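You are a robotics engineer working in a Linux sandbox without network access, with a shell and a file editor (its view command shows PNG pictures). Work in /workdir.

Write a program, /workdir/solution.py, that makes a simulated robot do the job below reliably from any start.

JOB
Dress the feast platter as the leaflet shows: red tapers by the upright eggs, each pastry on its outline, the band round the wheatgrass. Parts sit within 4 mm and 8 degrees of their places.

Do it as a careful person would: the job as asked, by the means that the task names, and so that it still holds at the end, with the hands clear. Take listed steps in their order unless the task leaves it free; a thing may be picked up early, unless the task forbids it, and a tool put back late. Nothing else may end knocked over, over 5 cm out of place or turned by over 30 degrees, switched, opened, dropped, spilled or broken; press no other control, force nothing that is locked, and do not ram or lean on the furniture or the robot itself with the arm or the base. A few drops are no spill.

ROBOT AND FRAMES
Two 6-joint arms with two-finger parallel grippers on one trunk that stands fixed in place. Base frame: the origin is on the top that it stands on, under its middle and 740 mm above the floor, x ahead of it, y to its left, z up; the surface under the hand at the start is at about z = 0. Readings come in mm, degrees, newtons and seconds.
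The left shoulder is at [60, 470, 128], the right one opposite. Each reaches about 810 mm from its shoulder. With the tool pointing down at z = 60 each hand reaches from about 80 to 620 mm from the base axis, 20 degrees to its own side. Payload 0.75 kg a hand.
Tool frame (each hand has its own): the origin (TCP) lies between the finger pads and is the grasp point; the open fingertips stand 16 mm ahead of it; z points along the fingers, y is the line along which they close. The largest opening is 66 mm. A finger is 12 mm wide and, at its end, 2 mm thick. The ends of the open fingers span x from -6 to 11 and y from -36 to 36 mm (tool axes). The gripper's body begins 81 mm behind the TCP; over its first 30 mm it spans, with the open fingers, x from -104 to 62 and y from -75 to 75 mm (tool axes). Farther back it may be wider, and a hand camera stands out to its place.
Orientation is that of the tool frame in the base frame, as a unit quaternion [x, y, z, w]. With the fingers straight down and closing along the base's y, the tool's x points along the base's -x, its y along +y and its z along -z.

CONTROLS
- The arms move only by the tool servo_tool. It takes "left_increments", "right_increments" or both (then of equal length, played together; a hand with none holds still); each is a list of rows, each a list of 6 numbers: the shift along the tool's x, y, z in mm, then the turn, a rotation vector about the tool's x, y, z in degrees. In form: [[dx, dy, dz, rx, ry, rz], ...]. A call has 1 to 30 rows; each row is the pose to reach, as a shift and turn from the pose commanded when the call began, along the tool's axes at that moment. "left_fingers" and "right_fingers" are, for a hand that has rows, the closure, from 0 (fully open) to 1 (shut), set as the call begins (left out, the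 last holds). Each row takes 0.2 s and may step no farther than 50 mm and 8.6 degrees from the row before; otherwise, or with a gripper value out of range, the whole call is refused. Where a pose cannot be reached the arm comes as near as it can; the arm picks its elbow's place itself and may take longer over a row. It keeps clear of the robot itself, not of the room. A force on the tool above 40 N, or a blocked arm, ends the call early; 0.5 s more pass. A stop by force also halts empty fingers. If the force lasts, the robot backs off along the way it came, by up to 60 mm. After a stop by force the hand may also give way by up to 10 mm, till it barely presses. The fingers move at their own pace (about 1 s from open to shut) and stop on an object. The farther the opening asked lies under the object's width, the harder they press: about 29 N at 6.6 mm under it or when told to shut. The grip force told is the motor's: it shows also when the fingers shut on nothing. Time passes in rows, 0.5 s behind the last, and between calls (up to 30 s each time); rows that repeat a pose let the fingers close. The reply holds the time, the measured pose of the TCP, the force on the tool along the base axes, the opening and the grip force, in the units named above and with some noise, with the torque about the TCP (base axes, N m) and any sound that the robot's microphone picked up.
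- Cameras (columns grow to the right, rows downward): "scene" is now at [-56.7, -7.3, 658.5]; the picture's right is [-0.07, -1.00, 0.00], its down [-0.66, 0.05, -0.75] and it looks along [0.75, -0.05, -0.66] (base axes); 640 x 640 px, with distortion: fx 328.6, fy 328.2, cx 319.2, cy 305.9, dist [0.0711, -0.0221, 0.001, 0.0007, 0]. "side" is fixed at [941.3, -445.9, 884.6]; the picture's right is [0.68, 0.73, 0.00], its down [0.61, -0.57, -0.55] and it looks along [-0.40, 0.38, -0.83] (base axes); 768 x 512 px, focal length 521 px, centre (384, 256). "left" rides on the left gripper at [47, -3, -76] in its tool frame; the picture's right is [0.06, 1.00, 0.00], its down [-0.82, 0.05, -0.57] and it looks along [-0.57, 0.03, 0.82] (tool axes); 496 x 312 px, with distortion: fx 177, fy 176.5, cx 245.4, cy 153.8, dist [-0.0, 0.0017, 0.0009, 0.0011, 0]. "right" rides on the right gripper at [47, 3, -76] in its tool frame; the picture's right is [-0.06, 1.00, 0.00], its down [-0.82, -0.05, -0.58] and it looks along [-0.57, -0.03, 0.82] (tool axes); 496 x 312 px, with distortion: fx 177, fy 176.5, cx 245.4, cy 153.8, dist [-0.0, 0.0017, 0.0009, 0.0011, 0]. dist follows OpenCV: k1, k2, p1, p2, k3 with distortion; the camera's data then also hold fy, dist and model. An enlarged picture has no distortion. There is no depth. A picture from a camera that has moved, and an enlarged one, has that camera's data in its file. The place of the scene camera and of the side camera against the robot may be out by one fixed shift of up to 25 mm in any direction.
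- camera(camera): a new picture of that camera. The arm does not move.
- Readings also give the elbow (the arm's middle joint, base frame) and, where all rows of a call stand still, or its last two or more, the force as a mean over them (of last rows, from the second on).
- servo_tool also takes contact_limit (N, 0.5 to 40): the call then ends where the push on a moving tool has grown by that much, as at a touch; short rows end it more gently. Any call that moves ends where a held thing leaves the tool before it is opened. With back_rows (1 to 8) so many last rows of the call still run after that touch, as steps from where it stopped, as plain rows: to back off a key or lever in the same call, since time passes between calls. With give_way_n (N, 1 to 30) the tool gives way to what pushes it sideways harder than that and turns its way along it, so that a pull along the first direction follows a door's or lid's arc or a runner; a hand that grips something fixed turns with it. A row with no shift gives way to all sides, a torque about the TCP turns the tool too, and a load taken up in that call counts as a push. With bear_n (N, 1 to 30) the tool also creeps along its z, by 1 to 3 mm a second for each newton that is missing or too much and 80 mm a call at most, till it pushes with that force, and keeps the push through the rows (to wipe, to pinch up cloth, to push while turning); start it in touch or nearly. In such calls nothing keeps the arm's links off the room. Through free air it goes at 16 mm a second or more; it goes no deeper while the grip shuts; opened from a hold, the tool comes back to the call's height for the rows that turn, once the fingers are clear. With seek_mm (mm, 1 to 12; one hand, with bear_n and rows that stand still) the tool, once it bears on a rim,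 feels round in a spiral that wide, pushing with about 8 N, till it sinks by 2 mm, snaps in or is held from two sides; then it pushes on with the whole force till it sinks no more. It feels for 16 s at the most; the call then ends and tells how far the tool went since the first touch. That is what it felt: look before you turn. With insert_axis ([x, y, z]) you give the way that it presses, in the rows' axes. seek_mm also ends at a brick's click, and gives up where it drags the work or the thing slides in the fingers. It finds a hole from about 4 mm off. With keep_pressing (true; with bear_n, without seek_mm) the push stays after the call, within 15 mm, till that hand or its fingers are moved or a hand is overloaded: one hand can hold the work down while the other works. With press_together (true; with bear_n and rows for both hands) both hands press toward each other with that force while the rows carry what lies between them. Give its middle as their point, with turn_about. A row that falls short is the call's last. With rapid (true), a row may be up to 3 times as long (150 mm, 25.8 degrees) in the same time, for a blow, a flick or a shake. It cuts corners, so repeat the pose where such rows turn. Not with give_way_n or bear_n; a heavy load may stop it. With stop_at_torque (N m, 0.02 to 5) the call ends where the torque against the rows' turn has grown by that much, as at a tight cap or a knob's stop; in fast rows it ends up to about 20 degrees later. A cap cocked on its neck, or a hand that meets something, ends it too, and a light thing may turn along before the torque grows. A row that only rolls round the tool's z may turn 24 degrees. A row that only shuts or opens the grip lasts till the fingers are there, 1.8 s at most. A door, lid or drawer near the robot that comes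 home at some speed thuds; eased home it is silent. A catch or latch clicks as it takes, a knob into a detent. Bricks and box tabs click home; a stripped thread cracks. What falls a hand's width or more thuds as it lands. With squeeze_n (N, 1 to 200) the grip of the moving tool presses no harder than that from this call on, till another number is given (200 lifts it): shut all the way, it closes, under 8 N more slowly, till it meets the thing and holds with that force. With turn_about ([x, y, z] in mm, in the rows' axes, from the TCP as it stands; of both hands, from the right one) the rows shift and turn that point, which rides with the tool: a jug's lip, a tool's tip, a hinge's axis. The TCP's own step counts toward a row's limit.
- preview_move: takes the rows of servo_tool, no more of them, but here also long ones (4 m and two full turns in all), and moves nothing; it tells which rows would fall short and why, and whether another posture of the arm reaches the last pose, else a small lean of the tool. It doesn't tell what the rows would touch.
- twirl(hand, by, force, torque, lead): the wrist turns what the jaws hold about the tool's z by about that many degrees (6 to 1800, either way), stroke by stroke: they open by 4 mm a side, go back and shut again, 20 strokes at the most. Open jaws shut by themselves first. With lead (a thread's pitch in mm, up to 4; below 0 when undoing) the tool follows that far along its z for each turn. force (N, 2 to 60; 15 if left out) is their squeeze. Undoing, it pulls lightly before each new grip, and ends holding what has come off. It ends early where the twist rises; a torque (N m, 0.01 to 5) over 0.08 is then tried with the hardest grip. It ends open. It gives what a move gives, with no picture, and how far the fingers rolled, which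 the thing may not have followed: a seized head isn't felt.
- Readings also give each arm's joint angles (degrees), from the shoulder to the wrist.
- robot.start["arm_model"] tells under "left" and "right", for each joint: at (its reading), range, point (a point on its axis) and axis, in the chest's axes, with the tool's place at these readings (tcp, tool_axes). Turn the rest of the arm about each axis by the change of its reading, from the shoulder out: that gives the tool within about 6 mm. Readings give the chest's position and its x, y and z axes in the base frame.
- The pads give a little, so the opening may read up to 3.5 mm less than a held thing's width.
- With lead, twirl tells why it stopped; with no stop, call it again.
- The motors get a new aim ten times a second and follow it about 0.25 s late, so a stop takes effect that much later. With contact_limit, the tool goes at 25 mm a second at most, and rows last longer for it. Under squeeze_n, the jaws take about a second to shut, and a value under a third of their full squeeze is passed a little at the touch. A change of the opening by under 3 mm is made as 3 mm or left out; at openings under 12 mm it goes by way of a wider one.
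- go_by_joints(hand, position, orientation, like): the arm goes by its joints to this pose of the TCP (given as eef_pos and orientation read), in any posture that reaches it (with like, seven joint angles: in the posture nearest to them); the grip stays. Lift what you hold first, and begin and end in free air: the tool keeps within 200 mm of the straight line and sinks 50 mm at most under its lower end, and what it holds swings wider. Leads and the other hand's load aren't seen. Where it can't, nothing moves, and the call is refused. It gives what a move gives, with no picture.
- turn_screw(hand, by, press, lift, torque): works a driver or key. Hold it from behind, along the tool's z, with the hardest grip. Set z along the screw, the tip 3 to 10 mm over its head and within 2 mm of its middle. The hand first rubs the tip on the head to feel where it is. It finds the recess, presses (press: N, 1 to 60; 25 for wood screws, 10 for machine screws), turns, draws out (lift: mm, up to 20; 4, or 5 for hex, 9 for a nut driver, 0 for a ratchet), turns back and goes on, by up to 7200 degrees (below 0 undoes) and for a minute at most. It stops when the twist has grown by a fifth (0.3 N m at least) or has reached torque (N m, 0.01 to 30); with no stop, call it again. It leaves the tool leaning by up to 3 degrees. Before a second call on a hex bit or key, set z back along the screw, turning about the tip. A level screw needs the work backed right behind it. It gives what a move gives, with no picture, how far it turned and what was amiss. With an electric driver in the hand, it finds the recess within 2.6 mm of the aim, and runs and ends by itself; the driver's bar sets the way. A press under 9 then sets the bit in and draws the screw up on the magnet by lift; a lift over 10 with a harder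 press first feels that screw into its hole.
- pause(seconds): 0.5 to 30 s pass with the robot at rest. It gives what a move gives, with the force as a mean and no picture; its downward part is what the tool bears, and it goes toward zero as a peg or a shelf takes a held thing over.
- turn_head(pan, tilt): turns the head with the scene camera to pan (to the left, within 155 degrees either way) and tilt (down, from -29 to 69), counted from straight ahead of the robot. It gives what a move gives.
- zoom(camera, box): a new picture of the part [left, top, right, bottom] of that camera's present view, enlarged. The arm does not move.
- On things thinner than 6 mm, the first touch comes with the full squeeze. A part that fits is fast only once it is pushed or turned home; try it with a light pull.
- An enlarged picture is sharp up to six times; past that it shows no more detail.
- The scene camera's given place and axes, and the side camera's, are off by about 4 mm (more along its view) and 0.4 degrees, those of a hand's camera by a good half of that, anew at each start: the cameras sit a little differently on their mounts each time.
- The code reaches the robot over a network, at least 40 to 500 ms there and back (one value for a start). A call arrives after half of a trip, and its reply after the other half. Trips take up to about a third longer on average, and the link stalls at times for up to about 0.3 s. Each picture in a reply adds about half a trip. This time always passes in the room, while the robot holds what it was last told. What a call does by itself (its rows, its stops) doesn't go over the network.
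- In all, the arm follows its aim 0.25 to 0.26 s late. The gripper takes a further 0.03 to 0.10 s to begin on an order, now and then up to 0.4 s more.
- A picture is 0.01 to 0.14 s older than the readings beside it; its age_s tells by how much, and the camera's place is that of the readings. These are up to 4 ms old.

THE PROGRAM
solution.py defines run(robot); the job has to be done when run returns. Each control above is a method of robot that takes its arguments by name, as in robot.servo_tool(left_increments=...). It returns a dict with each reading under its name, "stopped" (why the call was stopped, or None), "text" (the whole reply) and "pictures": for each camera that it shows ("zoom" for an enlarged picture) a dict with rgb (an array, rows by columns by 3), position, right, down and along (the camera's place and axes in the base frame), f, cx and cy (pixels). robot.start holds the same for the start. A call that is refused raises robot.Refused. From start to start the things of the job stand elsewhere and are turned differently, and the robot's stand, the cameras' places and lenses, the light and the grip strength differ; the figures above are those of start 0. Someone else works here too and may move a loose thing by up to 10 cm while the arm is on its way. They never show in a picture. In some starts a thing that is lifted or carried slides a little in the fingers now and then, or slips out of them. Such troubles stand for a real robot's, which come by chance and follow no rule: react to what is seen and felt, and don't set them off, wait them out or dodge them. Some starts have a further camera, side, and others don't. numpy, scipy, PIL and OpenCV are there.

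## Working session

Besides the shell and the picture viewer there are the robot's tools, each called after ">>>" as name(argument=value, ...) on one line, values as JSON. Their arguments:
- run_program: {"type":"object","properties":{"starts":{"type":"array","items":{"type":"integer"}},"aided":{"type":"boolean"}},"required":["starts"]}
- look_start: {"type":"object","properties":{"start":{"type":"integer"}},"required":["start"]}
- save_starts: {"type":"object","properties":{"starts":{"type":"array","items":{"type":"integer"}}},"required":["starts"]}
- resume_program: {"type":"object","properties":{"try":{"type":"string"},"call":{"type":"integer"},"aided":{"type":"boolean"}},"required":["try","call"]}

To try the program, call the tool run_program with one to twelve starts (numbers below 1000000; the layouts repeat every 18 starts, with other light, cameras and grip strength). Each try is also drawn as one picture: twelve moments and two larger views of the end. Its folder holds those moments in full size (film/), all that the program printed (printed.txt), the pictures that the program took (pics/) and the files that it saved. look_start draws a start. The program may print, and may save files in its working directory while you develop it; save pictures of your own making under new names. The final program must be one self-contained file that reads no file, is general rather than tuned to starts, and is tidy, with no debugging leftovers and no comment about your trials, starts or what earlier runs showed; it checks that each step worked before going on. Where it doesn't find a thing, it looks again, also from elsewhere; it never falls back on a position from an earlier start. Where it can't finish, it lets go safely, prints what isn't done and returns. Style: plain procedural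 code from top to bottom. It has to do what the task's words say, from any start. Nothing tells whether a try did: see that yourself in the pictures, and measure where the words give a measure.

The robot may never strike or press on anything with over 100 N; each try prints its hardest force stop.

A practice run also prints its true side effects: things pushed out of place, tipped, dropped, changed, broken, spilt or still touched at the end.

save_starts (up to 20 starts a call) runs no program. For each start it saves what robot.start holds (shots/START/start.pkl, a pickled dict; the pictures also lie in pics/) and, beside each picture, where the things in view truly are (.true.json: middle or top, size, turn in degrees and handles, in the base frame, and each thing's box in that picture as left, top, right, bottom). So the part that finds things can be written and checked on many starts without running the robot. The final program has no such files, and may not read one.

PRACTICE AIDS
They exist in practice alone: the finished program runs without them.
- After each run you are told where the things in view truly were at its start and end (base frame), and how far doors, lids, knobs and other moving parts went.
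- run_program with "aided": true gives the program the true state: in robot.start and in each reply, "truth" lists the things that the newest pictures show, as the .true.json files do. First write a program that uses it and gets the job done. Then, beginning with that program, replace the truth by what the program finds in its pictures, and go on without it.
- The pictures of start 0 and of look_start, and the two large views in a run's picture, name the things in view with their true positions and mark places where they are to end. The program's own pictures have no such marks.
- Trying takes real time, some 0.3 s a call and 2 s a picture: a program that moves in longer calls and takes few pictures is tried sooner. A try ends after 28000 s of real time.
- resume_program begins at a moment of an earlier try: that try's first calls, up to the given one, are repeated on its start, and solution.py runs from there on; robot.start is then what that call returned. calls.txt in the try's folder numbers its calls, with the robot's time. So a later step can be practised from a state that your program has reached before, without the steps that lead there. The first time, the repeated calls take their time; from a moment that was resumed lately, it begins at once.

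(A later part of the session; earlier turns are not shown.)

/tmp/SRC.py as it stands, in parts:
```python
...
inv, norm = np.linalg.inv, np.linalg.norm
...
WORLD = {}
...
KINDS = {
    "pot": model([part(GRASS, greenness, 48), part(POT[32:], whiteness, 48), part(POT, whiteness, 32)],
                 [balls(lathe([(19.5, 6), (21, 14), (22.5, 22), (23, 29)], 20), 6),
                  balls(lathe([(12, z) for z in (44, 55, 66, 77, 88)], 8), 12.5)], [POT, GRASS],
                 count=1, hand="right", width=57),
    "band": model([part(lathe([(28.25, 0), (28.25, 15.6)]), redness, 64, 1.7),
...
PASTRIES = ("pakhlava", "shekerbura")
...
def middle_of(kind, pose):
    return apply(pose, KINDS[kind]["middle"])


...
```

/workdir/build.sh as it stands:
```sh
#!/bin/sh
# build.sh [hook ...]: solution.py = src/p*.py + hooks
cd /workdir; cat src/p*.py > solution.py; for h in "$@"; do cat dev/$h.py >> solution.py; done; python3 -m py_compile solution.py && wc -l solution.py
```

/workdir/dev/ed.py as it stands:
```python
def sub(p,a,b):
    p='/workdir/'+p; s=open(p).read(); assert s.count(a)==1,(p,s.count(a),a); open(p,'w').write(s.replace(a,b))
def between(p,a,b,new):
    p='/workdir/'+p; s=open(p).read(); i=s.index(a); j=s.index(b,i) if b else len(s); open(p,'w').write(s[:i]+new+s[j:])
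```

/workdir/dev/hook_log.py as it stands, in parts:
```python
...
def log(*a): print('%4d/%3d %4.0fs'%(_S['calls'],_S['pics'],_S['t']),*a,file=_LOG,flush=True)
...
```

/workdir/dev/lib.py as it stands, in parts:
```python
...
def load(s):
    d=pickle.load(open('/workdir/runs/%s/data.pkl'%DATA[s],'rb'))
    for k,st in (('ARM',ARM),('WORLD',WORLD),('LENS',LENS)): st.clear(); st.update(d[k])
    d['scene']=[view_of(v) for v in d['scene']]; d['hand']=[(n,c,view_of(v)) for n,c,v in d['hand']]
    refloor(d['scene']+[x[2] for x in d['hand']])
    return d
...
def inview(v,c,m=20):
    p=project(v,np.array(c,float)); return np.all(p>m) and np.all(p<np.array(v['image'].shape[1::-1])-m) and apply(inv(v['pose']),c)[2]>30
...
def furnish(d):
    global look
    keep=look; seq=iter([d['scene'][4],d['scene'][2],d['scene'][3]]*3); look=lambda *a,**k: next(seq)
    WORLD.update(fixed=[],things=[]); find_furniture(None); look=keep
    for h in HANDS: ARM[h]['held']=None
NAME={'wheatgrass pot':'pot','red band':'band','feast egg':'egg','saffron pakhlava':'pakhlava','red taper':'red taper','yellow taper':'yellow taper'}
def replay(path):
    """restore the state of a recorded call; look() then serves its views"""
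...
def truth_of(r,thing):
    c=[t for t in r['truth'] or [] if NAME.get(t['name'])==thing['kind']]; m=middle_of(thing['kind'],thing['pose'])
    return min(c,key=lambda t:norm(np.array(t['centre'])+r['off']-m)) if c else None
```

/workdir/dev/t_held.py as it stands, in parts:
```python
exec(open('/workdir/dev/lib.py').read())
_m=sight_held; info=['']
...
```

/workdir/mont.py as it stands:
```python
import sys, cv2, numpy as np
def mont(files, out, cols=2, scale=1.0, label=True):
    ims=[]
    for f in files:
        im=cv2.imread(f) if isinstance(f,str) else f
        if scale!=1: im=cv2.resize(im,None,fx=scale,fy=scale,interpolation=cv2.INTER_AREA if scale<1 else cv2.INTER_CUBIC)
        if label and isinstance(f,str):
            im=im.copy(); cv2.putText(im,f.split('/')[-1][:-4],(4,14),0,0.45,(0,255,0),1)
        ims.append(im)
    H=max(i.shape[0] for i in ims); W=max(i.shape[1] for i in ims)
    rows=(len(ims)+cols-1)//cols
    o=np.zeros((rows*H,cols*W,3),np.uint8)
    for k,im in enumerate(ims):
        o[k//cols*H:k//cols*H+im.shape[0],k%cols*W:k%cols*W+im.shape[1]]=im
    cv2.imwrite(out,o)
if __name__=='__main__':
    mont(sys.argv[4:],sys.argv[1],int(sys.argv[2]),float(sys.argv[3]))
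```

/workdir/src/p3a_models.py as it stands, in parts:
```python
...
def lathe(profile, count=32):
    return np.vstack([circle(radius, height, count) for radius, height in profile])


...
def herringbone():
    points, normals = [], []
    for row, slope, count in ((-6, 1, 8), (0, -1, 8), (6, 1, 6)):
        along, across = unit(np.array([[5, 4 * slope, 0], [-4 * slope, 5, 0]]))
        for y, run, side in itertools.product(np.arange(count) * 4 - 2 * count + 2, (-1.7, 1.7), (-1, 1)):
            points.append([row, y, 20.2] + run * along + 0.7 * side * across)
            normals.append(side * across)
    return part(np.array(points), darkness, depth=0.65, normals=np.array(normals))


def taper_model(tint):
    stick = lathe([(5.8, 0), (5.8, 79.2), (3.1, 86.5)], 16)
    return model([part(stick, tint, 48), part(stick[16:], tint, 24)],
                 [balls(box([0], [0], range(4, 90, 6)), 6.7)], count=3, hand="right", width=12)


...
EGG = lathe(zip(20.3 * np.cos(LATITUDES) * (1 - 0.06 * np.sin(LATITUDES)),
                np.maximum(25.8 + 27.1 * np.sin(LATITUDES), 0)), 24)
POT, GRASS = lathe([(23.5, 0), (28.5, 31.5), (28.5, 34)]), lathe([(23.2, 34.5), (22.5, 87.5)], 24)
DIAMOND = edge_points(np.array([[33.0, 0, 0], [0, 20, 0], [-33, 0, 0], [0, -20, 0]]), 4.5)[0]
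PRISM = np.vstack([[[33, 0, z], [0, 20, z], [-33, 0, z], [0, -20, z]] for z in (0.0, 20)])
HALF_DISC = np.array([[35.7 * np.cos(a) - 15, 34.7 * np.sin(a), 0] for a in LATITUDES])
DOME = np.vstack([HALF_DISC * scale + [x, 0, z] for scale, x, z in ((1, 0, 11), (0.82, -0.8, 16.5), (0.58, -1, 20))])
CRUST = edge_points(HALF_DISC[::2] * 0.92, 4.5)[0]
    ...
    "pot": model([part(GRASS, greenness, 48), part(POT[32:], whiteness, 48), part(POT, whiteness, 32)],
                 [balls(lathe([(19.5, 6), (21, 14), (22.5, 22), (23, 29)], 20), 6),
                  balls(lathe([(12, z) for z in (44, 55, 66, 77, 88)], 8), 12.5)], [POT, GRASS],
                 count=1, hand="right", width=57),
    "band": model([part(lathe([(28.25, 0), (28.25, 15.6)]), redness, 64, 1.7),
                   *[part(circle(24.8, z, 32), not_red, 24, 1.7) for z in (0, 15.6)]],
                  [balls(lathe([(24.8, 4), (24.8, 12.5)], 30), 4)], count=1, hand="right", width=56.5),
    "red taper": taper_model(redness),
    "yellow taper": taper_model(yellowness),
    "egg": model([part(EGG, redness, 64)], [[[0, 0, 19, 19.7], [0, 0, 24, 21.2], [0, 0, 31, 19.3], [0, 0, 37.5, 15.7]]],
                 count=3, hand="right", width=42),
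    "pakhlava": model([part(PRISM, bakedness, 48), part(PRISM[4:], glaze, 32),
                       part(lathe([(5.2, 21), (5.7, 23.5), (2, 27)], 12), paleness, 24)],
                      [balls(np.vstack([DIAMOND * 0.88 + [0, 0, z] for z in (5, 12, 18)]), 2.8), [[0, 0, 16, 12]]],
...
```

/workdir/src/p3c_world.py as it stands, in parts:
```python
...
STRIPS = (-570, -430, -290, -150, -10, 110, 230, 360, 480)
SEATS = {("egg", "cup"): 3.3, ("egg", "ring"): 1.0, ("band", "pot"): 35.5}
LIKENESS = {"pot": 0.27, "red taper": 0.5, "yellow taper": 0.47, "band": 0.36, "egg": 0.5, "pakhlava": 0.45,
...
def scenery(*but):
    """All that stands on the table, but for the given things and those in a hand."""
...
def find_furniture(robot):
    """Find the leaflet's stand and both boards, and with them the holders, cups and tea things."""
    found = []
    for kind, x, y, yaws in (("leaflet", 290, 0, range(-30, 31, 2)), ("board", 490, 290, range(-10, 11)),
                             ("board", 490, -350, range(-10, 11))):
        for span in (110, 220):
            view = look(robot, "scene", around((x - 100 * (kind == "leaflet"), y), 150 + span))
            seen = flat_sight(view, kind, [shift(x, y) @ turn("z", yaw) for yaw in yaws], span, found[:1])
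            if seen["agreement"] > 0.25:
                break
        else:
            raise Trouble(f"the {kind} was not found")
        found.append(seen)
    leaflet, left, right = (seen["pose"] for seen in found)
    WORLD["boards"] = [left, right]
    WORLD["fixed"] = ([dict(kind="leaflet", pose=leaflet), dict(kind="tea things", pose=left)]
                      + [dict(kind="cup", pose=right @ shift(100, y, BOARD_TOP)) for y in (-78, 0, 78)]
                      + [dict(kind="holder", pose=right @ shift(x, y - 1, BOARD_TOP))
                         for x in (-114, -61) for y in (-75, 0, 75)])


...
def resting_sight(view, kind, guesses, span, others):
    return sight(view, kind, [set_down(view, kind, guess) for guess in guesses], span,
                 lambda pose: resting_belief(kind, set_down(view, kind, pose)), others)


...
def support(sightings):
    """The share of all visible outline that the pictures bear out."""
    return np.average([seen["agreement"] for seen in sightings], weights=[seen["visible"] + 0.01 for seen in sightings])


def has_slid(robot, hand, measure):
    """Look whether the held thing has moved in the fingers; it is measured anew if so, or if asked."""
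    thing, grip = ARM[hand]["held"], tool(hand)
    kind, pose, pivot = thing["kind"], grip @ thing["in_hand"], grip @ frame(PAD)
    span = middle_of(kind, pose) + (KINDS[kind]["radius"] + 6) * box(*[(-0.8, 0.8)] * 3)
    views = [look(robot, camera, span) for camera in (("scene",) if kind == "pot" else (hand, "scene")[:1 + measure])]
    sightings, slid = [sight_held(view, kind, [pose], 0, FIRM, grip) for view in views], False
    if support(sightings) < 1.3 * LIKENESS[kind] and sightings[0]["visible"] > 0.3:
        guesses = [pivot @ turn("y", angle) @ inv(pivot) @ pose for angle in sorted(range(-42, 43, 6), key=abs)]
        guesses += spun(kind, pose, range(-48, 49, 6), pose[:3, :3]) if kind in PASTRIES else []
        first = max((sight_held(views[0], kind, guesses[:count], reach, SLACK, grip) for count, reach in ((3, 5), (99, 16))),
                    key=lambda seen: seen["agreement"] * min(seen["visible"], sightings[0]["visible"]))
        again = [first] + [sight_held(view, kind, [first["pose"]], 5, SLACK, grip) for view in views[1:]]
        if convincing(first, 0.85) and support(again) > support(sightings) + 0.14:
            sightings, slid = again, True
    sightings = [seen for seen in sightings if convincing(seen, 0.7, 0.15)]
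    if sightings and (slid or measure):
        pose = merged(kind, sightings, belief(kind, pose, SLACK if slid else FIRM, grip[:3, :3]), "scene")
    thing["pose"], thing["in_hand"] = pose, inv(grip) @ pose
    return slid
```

View /tmp/m.png

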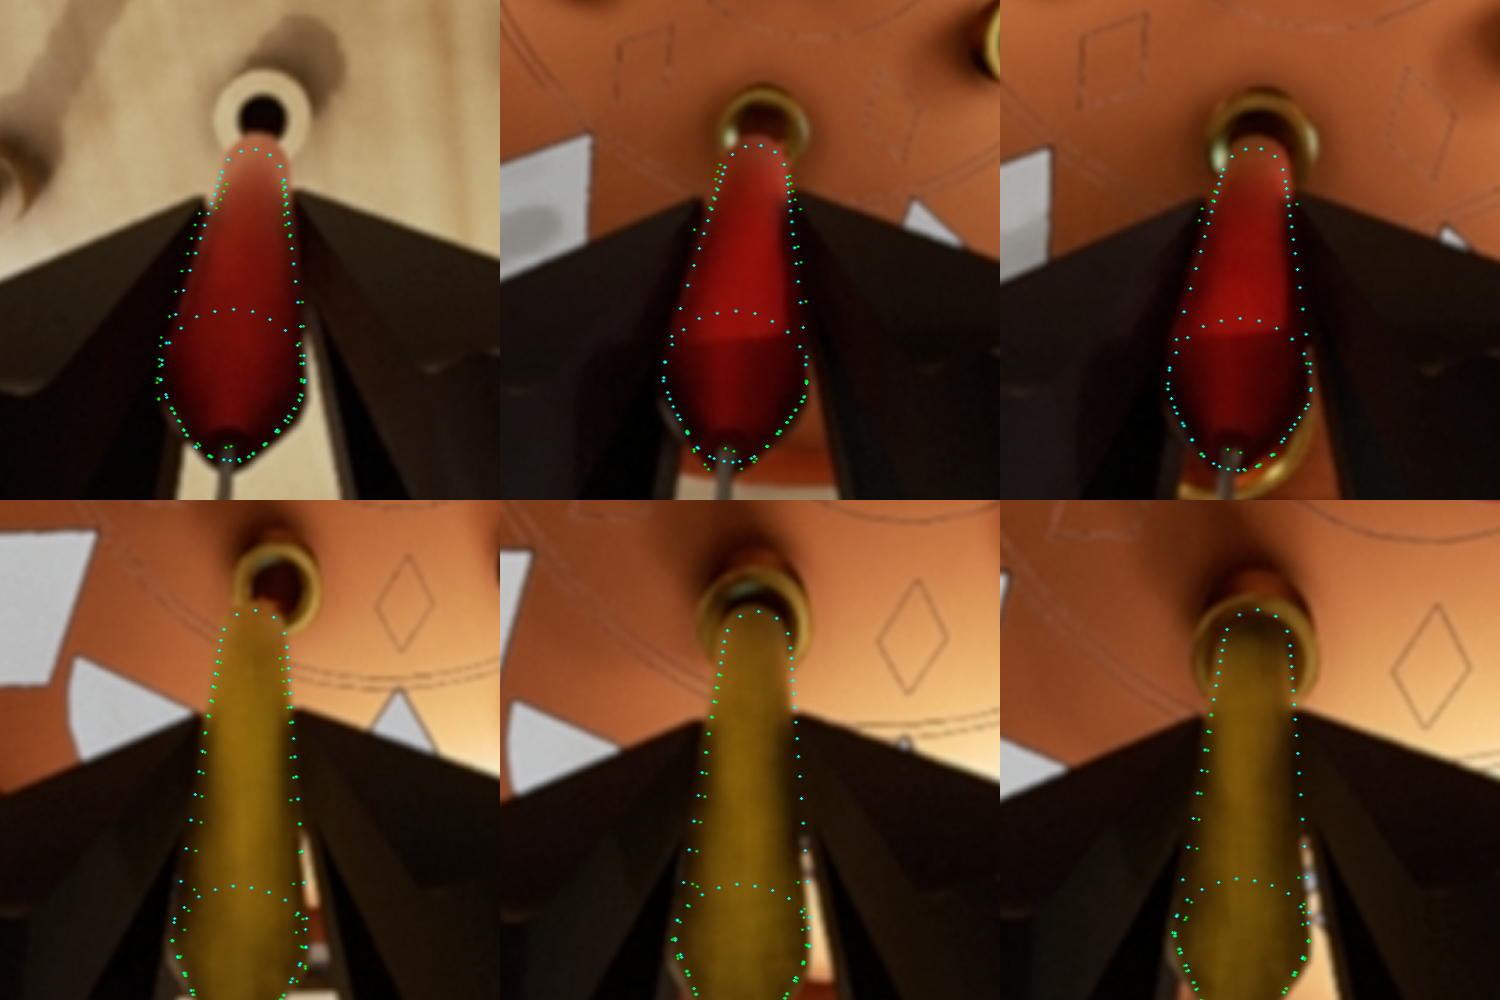

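```bash
cd /workdir && cat > /tmp/e.py <<'EOF'
exec(open('/workdir/dev/ed.py').read())
sub('src/p3c_world.py','support(sightings) + 0.14:','support(sightings) + (0.12 if measure else 0.28):')
sub('src/p3c_world.py','if sightings and (slid or measure):','if sightings and measure:')
sub('src/p3c_world.py','''in the fingers; it is measured anew if so, or if asked."""''','''in the fingers and, if asked, measure how it sits there."""''')
EOF
python3 /tmp/e.py; cat > /tmp/a.py <<'EOF'
exec(open('/workdir/dev/lib.py').read())
for p in ['runs/013_start0/rec0117_survey.pkl']+[sorted(glob.glob('runs/012_start%d/rec*survey*'%s))[6] for s in (0,1)]:
    for z in (34,35.5,37):
        SEATS['band','pot']=z
        r=replay(p); v=r['views'][0]
        t=[t for t in WORLD['things'] if t['kind']=='band'][0]
        s=resting_sight(v,'band',[t['pose']],8,scenery(t)); tr=truth_of(r,t)
        print(p,z,'%.2f'%s['agreement'],s['pose'][:3,3]-WORLD['platter'][:3,3],np.array(tr['centre'])-r['truth'][0]['centre'],tr['centre'],tr.get('size'))
print(r['truth'][:3])
EOF
python3 /tmp/a.py
```

```text
runs/013_start0/rec0117_survey.pkl 34 0.58 [ 1.3 -0.7 34.4] [-2.  0. 37.] [520.0, -47.0, 50.0] [57.0, 57.0, 18.0]
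runs/013_start0/rec0117_survey.pkl 35.5 0.62 [-0.  -0.6 35.9] [-2.  0. 37.] [520.0, -47.0, 50.0] [57.0, 57.0, 18.0]
runs/013_start0/rec0117_survey.pkl 37 0.64 [-1.5 -0.5 37.4] [-2.  0. 37.] [520.0, -47.0, 50.0] [57.0, 57.0, 18.0]
runs/012_start0/rec0100_survey.pkl 34 0.00 [   8.7 -254.     5.5] [   7. -254.    6.] [529.0, -301.0, 19.0] [57.0, 57.0, 18.0]
runs/012_start0/rec0100_survey.pkl 35.5 0.00 [   8.7 -254.     5.5] [   7. -254.    6.] [529.0, -301.0, 19.0] [57.0, 57.0, 18.0]
runs/012_start0/rec0100_survey.pkl 37 0.00 [   8.7 -254.     5.5] [   7. -254.    6.] [529.0, -301.0, 19.0] [57.0, 57.0, 18.0]
runs/012_start1/rec0130_survey.pkl 34 0.71 [ 2.   0.5 34.3] [ 1.  0. 37.] [521.0, -40.0, 50.0] [57.0, 57.0, 18.0]
runs/012_start1/rec0130_survey.pkl 35.5 0.66 [-0.3  0.7 35.8] [ 1.  0. 37.] [521.0, -40.0, 50.0] [57.0, 57.0, 18.0]
runs/012_start1/rec0130_survey.pkl 37 0.66 [-1.5  0.7 37.3] [ 1.  0. 37.] [521.0, -40.0, 50.0] [57.0, 57.0, 18.0]
[{'name': 'copper feast platter', 'centre': [520.0, -40.0, 13.0], 'size': [336.0, 336.0, 25.0], 'yaw': 90.0, 'tilt': 0, 'foot_top_z': [0.0, 25.0]}, {'name': 'wheatgrass pot', 'centre': [520.0, -40.0, 54.0], 'size': [57.0, 57.0, 98.0], 'yaw': 180.0, 'tilt': 0, 'foot_top_z': [5.0, 103.0]}, {'name': 'red band', 'centre': [521.0, -40.0, 50.0], 'size': [57.0, 57.0, 18.0], 'yaw': -72.0, 'tilt': 0, 'foot_top_z': [41.0, 59.0]}]
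```

```bash
cd /workdir && sed -i 's/("band", "pot"): 35.5/("band", "pot"): 36.0/' src/p3c_world.py && cat > /tmp/a.py <<'EOF'
exec(open('/workdir/dev/lib.py').read())
import copy
W=pickle.load(open('dev/worlds.pkl','rb')); K0=copy.deepcopy(KINDS); RES={}
for s in (0,1,3,6,7,11,13,15,17):
    d=load(s); furnish(d); WORLD['things']=[dict(t) for t in W[s]['things']]
    for n,c,v in d['hand']:
        if n=='far': T=[t for t in WORLD['things'] if t['kind'] in PASTRIES and inview(v,t['pose'][:3,3],70) and t['pose'][2,2]>.995]
        else: T=[min([t for t in WORLD['things'] if t['kind']==NAME[n]],key=lambda t:norm(middle_of(t['kind'],t['pose'])-c))]
        for t in T:
            k=t['kind']; m=middle_of(k,t['pose'])
            sv=max(d['scene'][2:4]+d['scene'][5:],key=lambda x:x['f']*inview(x,m,50))
            for dz in (-1,0,1,2):
                H=K0[k]['body'][:,2].max()
                for p,p0 in zip(KINDS[k]['parts'],K0[k]['parts']):
                    z=p0['points'][:,2]; p['points']=p0['points']+np.outer(dz*(z/H if k=='egg' else z>3),[0,0,1])
                a=resting_sight(v,k,[t['pose']],5,scenery(t)); b=resting_sight(sv,k,[t['pose']],5,scenery(t))
                if min(a['agreement'],b['agreement'])<.25: continue
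                ma,mb=middle_of(k,a['pose']),middle_of(k,b['pose'])
                RES.setdefault((k,dz),[]).append(np.r_[100*a['agreement'],100*b['agreement'],norm(ma-mb),(ma-c)[:2]*(n!='far'),(mb-c)[:2]*(n!='far'),(ma-mb)[:2]])
for k in sorted(RES): print(k,len(RES[k]),np.median(RES[k],0))
EOF
time python3 /tmp/a.py
```

```text
('band', -1) 9 [54.5 61.3  1.8  1.5  0.6  2.5 -0.8 -1.3  1.3]
('band', 0) 9 [64.9 63.1  1.2  1.3  0.5  1.9 -0.5 -0.7  0.9]
('band', 1) 9 [68.  57.3  0.8  0.8  0.3  0.8 -0.2 -0.5  0.6]
('band', 2) 9 [59.9 55.2  0.8  0.1  0.3  0.1  0.4  0.3 -0.2]
('egg', -1) 27 [82.3 83.3  1.6  0.6  0.3  1.7 -0.5 -1.1  0.9]
('egg', 0) 27 [84.9 90.2  0.8  0.4  0.3  0.7 -0.2 -0.4  0.5]
('egg', 1) 27 [86.5 89.8  0.5  0.1  0.2  0.1  0.2  0.1  0.1]
('egg', 2) 27 [84.8 79.   0.8 -0.1  0.2 -0.5  0.6  0.5 -0.3]
('pakhlava', -1) 29 [86.5 80.4  1.4  0.   0.   0.3  0.  -0.7 -0.8]
('pakhlava', 0) 29 [91.1 85.1  0.6  0.   0.   0.   0.  -0.2 -0.2]
('pakhlava', 1) 29 [88.1 85.8  0.6  0.   0.   0.   0.   0.2  0.5]
('pakhlava', 2) 29 [78.5 79.2  1.4 -0.1  0.  -0.4 -0.2  0.6  1.1]
('pot', -1) 9 [45.  40.1  2.1  0.8  0.1  2.8 -1.2 -1.1  1.1]
('pot', 0) 9 [49.9 43.2  1.3  0.5  0.   1.2 -0.5 -0.8  0.7]
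('pot', 1) 9 [52.4 43.4  0.8  0.2  0.1  1.1 -0.3 -0.8  0.4]
('pot', 2) 9 [51.6 41.9  0.7 -0.1  0.1  0.6 -0.1 -0.7  0.4]
('red taper', -1) 9 [81.2 80.3  2.4  1.2  0.6  2.4 -1.5 -0.8  1.9]
('red taper', 0) 9 [81.3 80.4  1.5  0.8  0.4  1.5 -0.7 -0.5  1.2]
('red taper', 1) 9 [81.4 80.1  0.5  0.4  0.1  0.7  0.1 -0.1  0.3]
('red taper', 2) 9 [81.2 80.   0.8  0.2  0.1 -0.2  0.9  0.4 -0.8]
('shekerbura', -1) 42 [72.1 82.1  1.8  0.   0.   0.   0.  -1.  -0.7]
('shekerbura', 0) 42 [72.  82.2  0.8  0.   0.   0.   0.  -0.4 -0.2]
('shekerbura', 1) 42 [72.5 82.2  0.8  0.   0.   0.   0.   0.1  0.4]
('shekerbura', 2) 42 [72.2 82.3  1.6  0.   0.   0.   0.   0.7  1. ]
('yellow taper', -1) 9 [71.9 79.2  1.8  1.6  0.8  1.7 -0.5 -0.2  1.6]
('yellow taper', 0) 9 [73.3 79.1  0.9  1.4  0.7  0.7 -0.1 -0.   0.8]
('yellow taper', 1) 9 [73.6 79.   0.7  0.6  0.4 -0.3  0.3  0.4 -0.1]
('yellow taper', 2) 9 [73.5 78.6  1.4 -0.2  0.1 -1.2  0.7  0.8 -0.8]
real	0m36.938s
user	0m36.431s
sys	0m0.310s
```

```bash
cd /workdir && cat > /tmp/e.py <<'EOF'
exec(open('/workdir/dev/ed.py').read())
P='src/p3a_models.py'
sub(P,'[row, y, 20.2]','[row, y, 20.7]')
sub(P,'(5.8, 79.2), (3.1, 86.5)','(5.8, 80.2), (3.1, 87.5)')
sub(P,'25.8 + 27.1 *','26.3 + 27.6 *')
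sub(P,'(28.5, 31.5), (28.5, 34)]), lathe([(23.2, 34.5), (22.5, 87.5)]','(28.5, 33), (28.5, 35.5)]), lathe([(23.2, 36), (22.5, 89)]')
sub(P,'for z in (0.0, 20)])','for z in (0.0, 20.5)])')
sub(P,'((1, 0, 11), (0.82, -0.8, 16.5), (0.58, -1, 20))','((1, 0, 11.5), (0.82, -0.8, 17), (0.58, -1, 20.5))')
sub(P,'(28.25, 15.6)','(28.25, 17)'); sub(P,'for z in (0, 15.6)','for z in (0, 17)'); sub(P,'(24.8, 12.5)','(24.8, 14)')
sub(P,'(5.2, 21), (5.7, 23.5), (2, 27)','(5.2, 21.5), (5.7, 24), (2, 27.5)')
sub(P,'[0, 0, 19, 19.7], [0, 0, 24, 21.2], [0, 0, 31, 19.3], [0, 0, 37.5, 15.7]','[0, 0, 19, 19.5], [0, 0, 25, 21.2], [0, 0, 32, 19.3], [0, 0, 38, 16]')
sub(P,'(22.5, 22), (23, 29)','(22.5, 22), (23, 30)')
EOF
python3 /tmp/e.py && ./build.sh hook_log
```

```text
1914 solution.py
```

>>> run_program(starts=[0,1], aided=true)

```text
start 0: the program crashed; ended at 1495 s after 824 calls; force stops 0; side effects: feast moon0 is still touched; picture: runs/014_start0/film.png
truly, at the start (base frame, mm): copper feast platter middle [522.0, -47.0, 13.0], turned 89.0 degrees; wheatgrass pot middle [493.0, -388.0, 59.0], turned -92.0 degrees; red band middle [529.0, -301.0, 19.0], turned 31.0 degrees; red taper middle [385.0, -435.0, 55.0], turned 90.0 degrees; red taper middle [385.0, -285.0, 55.0], turned 90.0 degrees; red taper middle [438.0, -360.0, 55.0], turned 90.0 degrees; yellow taper middle [385.0, -360.0, 55.0], turned 90.0 degrees; yellow taper middle [438.0, -435.0, 55.0], turned 90.0 degrees; yellow taper middle [438.0, -285.0, 55.0], turned 90.0 degrees; feast egg middle [664.0, -440.0, 27.0], turned 16.0 degrees; feast egg middle [697.0, -354.0, 19.0], turned -104.0 degrees; feast egg middle [665.0, -264.0, 27.0], turned -50.0 degrees; saffron pakhlava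 middle [393.0, 205.0, 24.0], turned -179.0 degrees; saffron pakhlava middle [392.0, 280.0, 24.0], turned -179.0 degrees; saffron pakhlava middle [390.0, 355.0, 24.0], turned -179.0 degrees; saffron pakhlava middle [490.0, 207.0, 24.0], turned -179.0 degrees
truly, at the end (base frame, mm): copper feast platter middle [549.0, -49.0, 13.0], turned 40.0 degrees; wheatgrass pot middle [549.0, -49.0, 54.0], turned 164.0 degrees; red band middle [548.0, -49.0, 50.0], turned -41.0 degrees; red taper middle [526.0, -109.0, 50.0], turned -47.0 degrees; red taper middle [507.0, 0.0, 50.0], turned -120.0 degrees; red taper middle [612.0, -39.0, 50.0], turned -156.0 degrees; yellow taper middle [571.0, 11.0, 50.0], turned 18.0 degrees; yellow taper middle [589.0, -99.0, 50.0], turned 79.0 degrees; yellow taper middle [485.0, -60.0, 50.0], turned -42.0 degrees; feast egg middle [669.0, -29.0, 34.0], turned -65.0 degrees; feast egg middle [506.0, -164.0, 32.0], turned -20.0 degrees; feast egg middle [471.0, 45.0, 34.0], turned -164.0 degrees; saffron pakhlava middle [664.0, -93.0, 19.0], turned 159.0 degrees; saffron pakhlava middle [434.0, -8.0, 19.0], turned 160.0 degrees; saffron pakhlava middle [642.0, 30.0, 19.0], turned 43.0 degrees; saffron pakhlava middle [570.0, -169.0, 19.0], turned 99.0 degrees
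the egg is no longer where it was
something is in the way of the shekerbura
Traceback (most recent call last):
  File "solution.py", line 1812, in run
    advance(robot, kinds)
    ~~~~~~~^^^^^^^^^^^^^^
  File "solution.py", line 1851, in g
    r=f(*a,**k)
  File "solution.py", line 1765, in advance
    put(robot, hand, handy)
    ~~~^^^^^^^^^^^^^^^^^^^^
  File "solution.py", line 1644, in put
    if all(lower(robot, hand, goal, height, move["put"]) for height in way["stops"]):
       ~~~^^^^^^^^^^^^^^^^^^^^^^^^^^^^^^^^^^^^^^^^^^^^^^^^^^^^^^^^^^^^^^^^^^^^^^^^^^
  File "solution.py", line 1644, in <genexpr>
    if all(lower(robot, hand, goal, height, move["put"]) for height in way["stops"]):
           ~~~~~^^^^^^^^^^^^^^^^^^^^^^^^^^^^^^^^^^^^^^^^
  File "solution.py", line 1851, in g
    r=f(*a,**k)
  File "solution.py", line 1630, in lower
    raise Trouble(f"something is in the way of the {thing['kind']}")
<run_path>.Trouble: something is in the way of the shekerbura

During handling of the above exception, another exception occurred:

Traceback (most recent call last):
  File "solution.py", line 1912, in run
    try: _run(_Robot(robot))
         ~~~~^^^^^^^^^^^^^^^
  File "solution.py", line 1818, in run
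    let_go(robot)
    ~~~~~~^^^^^^^
  File "solution.py", line 1851, in g
    r=f(*a,**k)
  File "solution.py", line 1779, in let_go
    put(robot, hand, [])
    ~~~^^^^^^^^^^^^^^^^^
  File "solution.py", line 1644, in put
    if all(lower(robot, hand, goal, height, move["put"]) for height in way["stops"]):
       ~~~^^^^^^^^^^^^^^^^^^^^^^^^^^^^^^^^^^^^^^^^^^^^^^^^^^^^^^^^^^^^^^^^^^^^^^^^^^
  File "solution.py", line 1644, in <genexpr>
    if all(lower(robot, hand, goal, height, move["put"]) for height in way["stops"]):
           ~~~~~^^^^^^^^^^^^^^^^^^^^^^^^^^^^^^^^^^^^^^^^
  File "solution.py", line 1851, in g
    r=f(*a,**k)
  File "solution.py", line 1630, in lower
    raise Trouble(f"something is in the way of the {thing['kind']}")
<run_path>.Trouble: something is in the way of the shekerbura

start 1: the program ran to its end; ended at 1743 s after 938 calls; force stops 0; side effects: none; picture: runs/014_start1/film.png
truly, at the start (base frame, mm): copper feast platter middle [520.0, -40.0, 13.0], turned 90.0 degrees; wheatgrass pot middle [507.0, -395.0, 59.0], turned -149.0 degrees; red band middle [515.0, -305.0, 19.0], turned 90.0 degrees; red taper middle [385.0, -435.0, 55.0], turned 90.0 degrees; red taper middle [385.0, -285.0, 55.0], turned 90.0 degrees; red taper middle [438.0, -360.0, 55.0], turned 90.0 degrees; yellow taper middle [385.0, -360.0, 55.0], turned 90.0 degrees; yellow taper middle [438.0, -435.0, 55.0], turned 90.0 degrees; yellow taper middle [438.0, -285.0, 55.0], turned 90.0 degrees; feast egg middle [634.0, -404.0, 37.0], turned -102.0 degrees; feast egg middle [692.0, -333.0, 27.0], turned -103.0 degrees; feast egg middle [669.0, -252.0, 27.0], turned 141.0 degrees; saffron pakhlava middle [386.0, 201.0, 24.0], turned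 179.0 degrees; saffron pakhlava middle [387.0, 276.0, 24.0], turned 179.0 degrees; saffron pakhlava middle [388.0, 351.0, 24.0], turned 179.0 degrees; saffron pakhlava middle [483.0, 200.0, 24.0], turned 179.0 degrees
truly, at the end (base frame, mm): copper feast platter middle [571.0, -34.0, 13.0], turned 89.0 degrees; wheatgrass pot middle [571.0, -34.0, 54.0], turned 164.0 degrees; red band middle [571.0, -34.0, 50.0], turned 40.0 degrees; red taper middle [507.0, -33.0, 50.0], turned -58.0 degrees; red taper middle [603.0, -90.0, 50.0], turned 9.0 degrees; red taper middle [605.0, 21.0, 50.0], turned -4.0 degrees; yellow taper middle [635.0, -36.0, 50.0], turned 117.0 degrees; yellow taper middle [540.0, 22.0, 50.0], turned 75.0 degrees; yellow taper middle [538.0, -89.0, 50.0], turned 11.0 degrees; feast egg middle [449.0, -32.0, 32.0], turned -151.0 degrees; feast egg middle [630.0, -141.0, 34.0], turned 49.0 degrees; feast egg middle [634.0, 70.0, 34.0], turned 22.0 degrees; saffron pakhlava middle [574.0, 88.0, 19.0], turned -91.0 degrees; saffron pakhlava middle [679.0, 24.0, 19.0], turned -151.0 degrees; saffron pakhlava middle [464.0, -94.0, 19.0], turned 28.0 degrees; saffron pakhlava middle [677.0, -99.0, 19.0], turned 149.0 degrees
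something is in the way of the pakhlava
```

```bash
cd /workdir; cp src/p7_act.py /tmp/p7_014.py; cat > dev/brief.sh <<'EOF'
#!/bin/sh
# brief.sh RUN : condensed log
grep -E "ADVANCE|stroke|LET GO|SLID|STOPPED|SOUND|False|None$|END|final 0|lower .* (False)" /workdir/runs/$1/log.txt | cut -c1-170
EOF
chmod +x dev/brief.sh; dev/brief.sh 014_start1; grep survey runs/014_start1/log.txt | tail -1
```

```text
  63/ 37  124s ADVANCE ('pot',)
  89/ 49  169s ADVANCE ('band',)
 123/ 63  222s ADVANCE ('red taper', 'yellow taper')
 153/ 74  278s ADVANCE ('red taper', 'yellow taper')
 180/ 85  324s ADVANCE ('red taper', 'yellow taper')
 212/ 96  374s ADVANCE ('red taper', 'yellow taper')
 240/107  423s ADVANCE ('red taper', 'yellow taper')
 270/118  472s ADVANCE ('red taper', 'yellow taper')
 279/120  501s  stroke 70 got 67.4 centre [5.5 3.7] [(80, 14), (216, 0)]
 284/123  514s ADVANCE ('red taper', 'yellow taper')
 303/131  546s   lower 4 False [-0.2 -1.  -3.2] 0.5 deg
 315/135  559s   lower 22 False [-0.3 -2.4 -3.3] 0.4 deg
 336/146  583s ADVANCE ('egg',)
 369/157  634s ADVANCE ('egg',)
 384/159  675s  stroke 80 got 77.9 centre [ 4.7 -0.1] [(91, 0), (203, 0)]
 396/161  702s  stroke 41 got 39.5 centre [ 4.2 -0.5] [(97, 28), (241, 28)]
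 407/163  727s  stroke 43 got 39.4 centre [5.4 4. ] [(80, 28), (232, 28)]
 412/166  738s ADVANCE ('egg',)
 449/177  794s ADVANCE ('egg',)
 482/191  844s ADVANCE ('pakhlava',)
 510/202  892s ADVANCE ('pakhlava',)
 538/213  940s ADVANCE ('pakhlava',)
 548/215  974s  stroke -70 got -67.6 centre [ 2.8 -0.1] [(152, 14), (264, 0)]
 554/218  990s ADVANCE ('pakhlava',)
 584/229 1044s ADVANCE ('pakhlava',)
 609/240 1091s ADVANCE ('pakhlava',)
 619/242 1125s  stroke -65 got -63.6 centre [ 0.8 -2.1] [(148, 28), (276, 0)]
 633/244 1159s  stroke -66 got -63.3 centre [ 3.8 -3.6] [(149, 28), (285, 14)]
 643/252 1170s ADVANCE ('pakhlava',)
 669/263 1224s ADVANCE ('pakhlava',)
 685/269 1256s LET GO <run_path>.Trouble: something is in the way of the pakhlava
 703/277 1281s ADVANCE ('pakhlava',)
 737/291 1332s ADVANCE ('shekerbura',)
 768/302 1384s ADVANCE ('shekerbura',)
 782/304 1424s  stroke 80 got 77.9 centre [3.9 2. ] [(86, 14), (206, 14)]
 800/306 1463s  stroke 82 got 78.3 centre [ 8.6 -0.9] [(91, 14), (187, 0)]
 807/309 1480s ADVANCE ('shekerbura',)
 841/320 1544s ADVANCE ('shekerbura',)
 841/320 1544s  plan shekerbura [705.5 363.2   0.1] ('lean 24 24 open 55 55 final 0', [[1.1, 0.8, 0.8, 2.0], [0.0, 0.0, 0.0, 0.0]])
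 843/321 1552s  plan shekerbura [704.6 361.9   1.1] ('lean 24 24 open 55 55 final 0', [[0.7, 0.8, 0.8, 2.0], [0.0, 0.0, 0.0, 0.0]])
 855/323 1568s  plan shekerbura [703.7 362.8  34.6] ('lean 23 23 open None 55 final 0', [[0.0, 2.2, 0.8, 2.5], [0.0, 0.0, 0.0, 0.0]])
 872/331 1590s ADVANCE ('shekerbura',)
 915/344 1674s  stroke 58 got 55.4 centre [5.  2.8] [(81, 28), (225, 28)]
 925/346 1702s  stroke 60 got 57.4 centre [4.5 0.9] [(105, 14), (225, 28)]
 936/348 1730s  stroke 62 got 60.9 centre [ 1.9 -0.4] [(98, 28), (218, 28)]
 938/348 1743s END
 900/342 1638s survey missing {} | pot 2.6/1 red 0.6/0 red 0.9/0 yel 1.0/0 yel 1.4/1 ban 0.8/0 egg 4.2/1 egg 3.6/0 egg 0.3/1 pak 0.6/2 pak 1.7/1 pak 1.1/2 pak 1.0/1 pak 2.0/1 pak 0.5/1 she 0.6/0 she 0.5/0 she 0.8/0 yel 1.0/0 red 1.1/1
```

View /workdir/runs/014_start1/film.png

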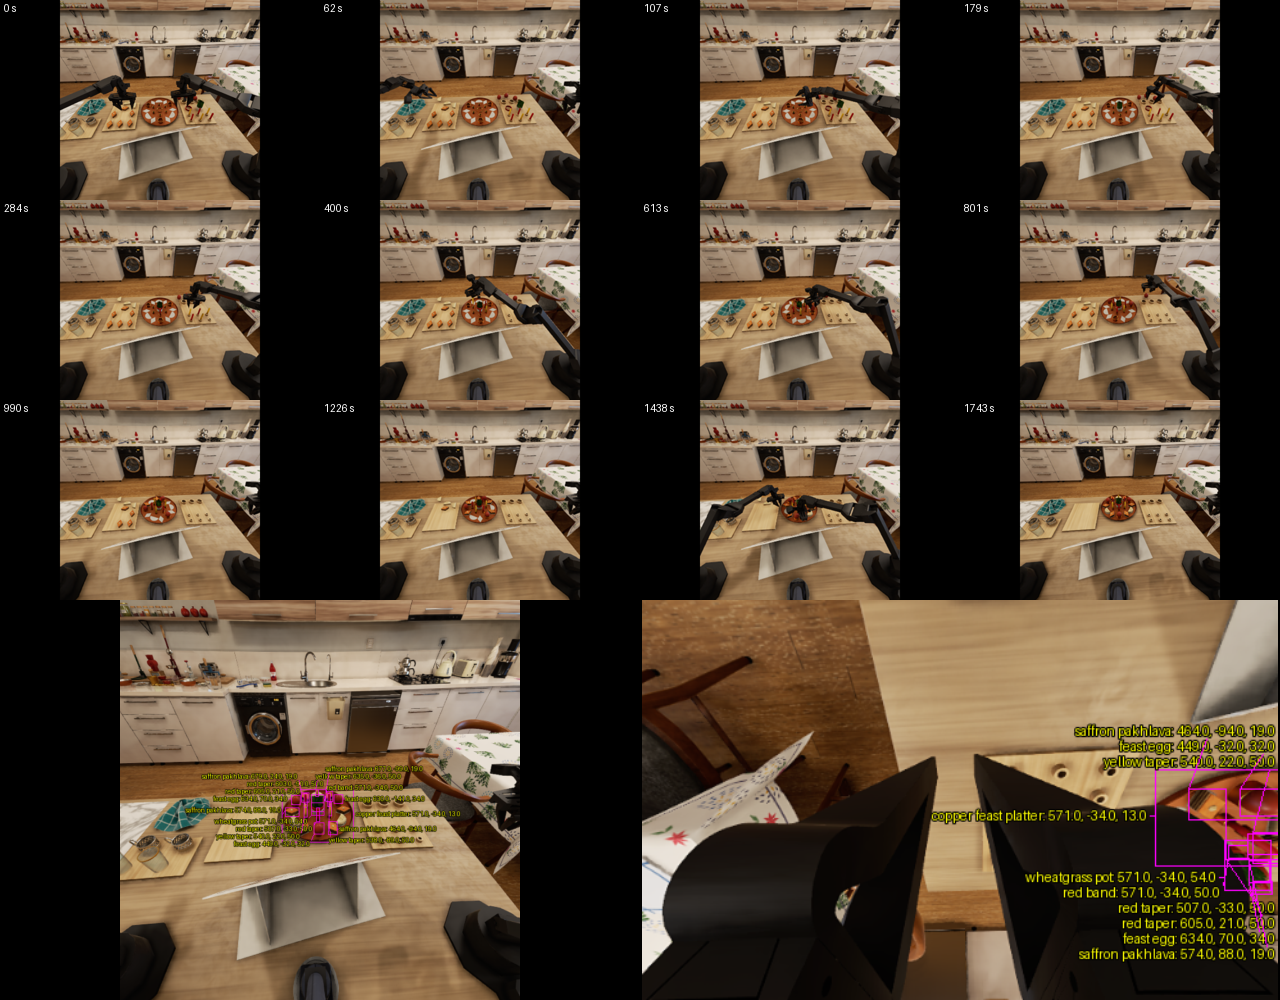

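```bash
cd /workdir
sed -n '/^ 336/,/^ 369/p' runs/014_start1/log.txt | cut -c1-170; sed -n '/^ 412/,/^ 482/p' runs/014_start1/log.txt | grep -v settle| cut -c1-170; cat > /tmp/a.py <<'EOF'
exec(open('/workdir/dev/lib.py').read())
for run in ('014_start0','014_start1'):
    r=pickle.load(open(sorted(glob.glob('runs/%s/rec*survey*'%run))[-1],'rb'))
    for t in r['truth']:
        if 'egg' in t['name'] or 'taper' in t['name']: print(t['name'][:5],t['tilt'],t['foot_top_z'],'%.1f'%norm(np.array(t['centre'][:2])-r['truth'][0]['centre'][:2]),end=' | ')
    print()
EOF
python3 /tmp/a.py
```

```text
 336/146  583s survey missing {} | pot 6.2/1 red 0.6/0 red 0.9/0 red 0.6/0 yel 1.0/0 yel 1.6/0 ban 0.8/0 yel 0.6/0
 336/146  583s ADVANCE ('egg',)
 336/146  583s  plan egg [ 644.2 -407.3   10. ] ('lean 5 5 open 55 61 final 1', [[0.6, 0.0], [0.0, 0.0]])
 338/147  591s  inspect True change [-0.1 -0.2  0.  -0.1 -0.1 -7.7]  err [-0.2 -0.2 -0. ] tilt 0/0
 338/147  591s  plan egg [ 644.1 -407.6   10. ] ('lean 5 5 open 55 61 final 1', [[0.5, 0.0], [0.0, 0.0]])
 342/147  597s   settle [ 0.2 -0.8  1.6] n 2 F [-5.9 -0.7 -4. ]
 345/147  601s   settle [0.8 0.1 0.5] n 2 F [7.6 0.2 1.3]
 346/147  605s   fingers {'right': (0.0, 39.7, 5.8)}
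 349/149  607s   held   r0.84/1.0 s0.77/0.8 gap 39.7 moved [-0.3  0.3  0.4] [-0.2 -0.7  0. ]  err [-0.3  0.4  0.6] tilt 0/0
 349/149  607s  plan egg [ 645.1 -406.9   53.7] ('lean 5 5 open None 66 final 1', [[0.0, 0.2], [0.0, 0.0]])
 353/152  612s   held   r0.81/0.6 s0.66/0.5 gap 39.7 moved [ 0.1 -0.1 -0.3] [ 0.1  0.  -0.1]  err [-0.6  0.5 -0. ] tilt 1/1
 360/152  622s   settle [ 0.4 -0.6  0.1] n 6 F [ 4.3  3.9 -0.1]
 361/153  622s   held   r0.70/0.6 gap 39.7 moved [ 0. -0. -0.] [0. 0. 0.]  err [-0.7 -0.1  0.1] tilt 1/1
 361/153  622s   lower 16 True [ 0.4 -0.6  0.1] 1.0 deg
 362/153  624s   settle [-0.8  0.9  1.1] n 0 F [ 1.4 -0.1  3.2]
 363/154  624s   held   r0.79/0.5 gap 39.7 moved [ 0.  0. -0.] [ 0. -0. -0.]  err [-0.7  0.1  0.1] tilt 0/1
 363/154  624s   lower 3 True [-0.8  0.9  1.1] 0.3 deg
 364/154  626s   fingers {'right': (66.0, 65.6, 0.1)}
 369/157  634s survey missing {} | pot 6.2/1 red 0.6/0 red 0.9/0 red 0.6/0 yel 1.0/0 yel 1.6/0 ban 0.8/0 egg 0.2/1 yel 0.6/0
 412/166  738s survey missing {} | pot 1.3/2 red 0.6/0 red 0.9/0 red 1.4/1 yel 1.0/0 yel 1.6/0 ban 0.8/0 egg 0.2/1 yel 1.0/0
 412/166  738s ADVANCE ('egg',)
 412/166  738s  plan egg [ 679.3 -255.5    0. ] ('lean 20 20 open 61 61 final 1', [[0.8, 0.3], [0.0, 0.0]])
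 414/167  745s  inspect True change [ 0.2  0.2  0.   0.1 -0.3 -0.3]  err [0. 0. 0.] tilt 1/0
 414/167  745s  plan egg [ 679.5 -255.2    0.1] ('lean 20 20 open 61 61 final 1', [[0.4, 0.3], [0.0, 0.0]])
 426/167  763s   fingers {'right': (0.0, 40.0, 5.9)}
 429/169  765s   held   r0.86/1.0 s0.98/0.5 gap 40.0 moved [-0.1  0.1  0.1] [ 0.1 -0.3 -0.1]  err [-0.4  0.5  0.9] tilt 0/1
 429/169  765s  plan egg [ 678.9 -254.8   45.9] ('lean 20 20 open None 66 final 1', [[0.0, 0.9], [0.0, 0.0]])
 433/172  771s   held   r0.70/0.6 s0.59/0.5 gap 40.0 moved [-0.6  0.  -0.8] [-0.3 -0.4  0.1]  err [ 0.8  0.3 -0.3] tilt 1/1
 441/173  782s   held   r0.74/0.6 gap 40.0 moved [-0.  0. -0.] [-0. -0. -0.]  err [ 0.4 -0.8  1.4] tilt 0/1
 441/173  782s   lower 16 True [ 0.3 -0.6  1.5] 0.4 deg
 443/174  784s   held   r0.75/0.5 gap 40.0 moved [0. 0. 0.] [ 0. -0.  0.]  err [ 1.  -0.   0.9] tilt 0/1
 443/174  784s   lower 3 True [1.  0.3 1. ] 0.1 deg
 444/174  786s   fingers {'right': (66.0, 65.9, 0.0)}
 449/177  794s survey missing {} | pot 1.3/2 red 0.6/0 red 0.9/0 red 1.4/1 yel 1.0/0 yel 1.6/0 ban 0.8/0 egg 1.1/0 egg 1.2/1 yel 1.0/0
 449/177  794s ADVANCE ('egg',)
 449/177  794s  plan egg [ 702.5 -336.5    0. ] ('lean 20 20 open 61 61 final 1', [[0.8, 1.1], [0.0, 0.0]])
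 451/178  800s  inspect True change [ 0.5 -0.2  0.   0.2 -0.3 -2. ]  err [ 0.4 -0.5 -0. ] tilt 1/0
 451/178  800s  plan egg [ 702.9 -336.7    0. ] ('lean 21 20 open 61 61 final 1', [[0.4, 1.1], [0.0, 0.0]])
 459/178  814s   fingers {'right': (0.0, 40.0, 5.4)}
 462/180  816s   held   r0.86/1.0 s0.99/0.5 gap 40.0 moved [0.5 0.2 0.4] [ 0.2 -0.2 -0.2]  err [0.  0.2 0.8] tilt 0/1
 462/180  816s  plan egg [ 701.3 -337.2   39.8] ('lean 20 20 open None 66 final 1', [[0.0, 0.7], [0.0, 0.0]])
 467/183  825s   held   r0.62/0.5 s0.84/0.1 r0.71/0.5 r0.70/0.5 s0.00/0.1 gap 40.0 moved [ 0.1  0.2 -0.2] [ 0.1  0.  -0.1]  err [-0.4  0.5 -0.3] tilt 0/1
 471/184  831s   held   r0.69/0.5 gap 40.0 moved [0. 0. 0.] [ 0. -0.  0.]  err [-0.5  0.5 -0.4] tilt 0/1
 471/184  831s   lower 16 True [0.  0.7 0.6] 0.4 deg
 473/185  833s   held   r0.64/0.4 r0.68/0.4 r0.74/0.4 gap 40.0 moved [ 0. -0.  0.] [-0. -0. -0.]  err [-0.9  0.8 -0.7] tilt 0/1
 473/185  833s   lower 3 True [-0.4 -0.   0.4] 0.2 deg
 474/185  836s   fingers {'right': (66.0, 65.9, 0.0)}
 479/188  844s survey missing {} | pot 1.3/2 red 0.6/0 red 0.9/0 red 1.4/1 yel 1.0/0 yel 1.6/0 ban 0.8/0 egg 2.0/1 egg 1.1/0 egg 1.2/1 yel 1.0/0
 482/191  844s survey missing {} | pot 1.3/2 red 0.6/0 red 0.9/0 red 1.4/1 yel 1.0/0 yel 1.6/0 ban 0.8/0 egg 2.0/1 egg 1.1/0 egg 1.2/1 yel 1.0/0
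red t 0 [5.0, 95.0] 64.3 | red t 0 [5.0, 95.0] 64.5 | red t 0 [5.0, 95.0] 63.8 | yello 0 [5.0, 95.0] 63.9 | yello 0 [5.0, 95.0] 64.0 | yello 0 [5.0, 95.0] 64.9 | feast 0 [8.0, 61.0] 121.7 | feast 0 [6.0, 59.0] 122.8 | feast 2 [6.0, 61.0] 122.1 | 
red t 0 [5.0, 95.0] 64.3 | red t 0 [5.0, 95.0] 64.6 | red t 0 [5.0, 95.0] 64.0 | yello 0 [5.0, 95.0] 64.2 | yello 0 [5.0, 95.0] 63.8 | yello 0 [5.0, 95.0] 64.0 | feast 0 [6.0, 59.0] 121.5 | feast 1 [7.0, 61.0] 122.1 | feast 0 [7.0, 60.0] 121.2 | 
```

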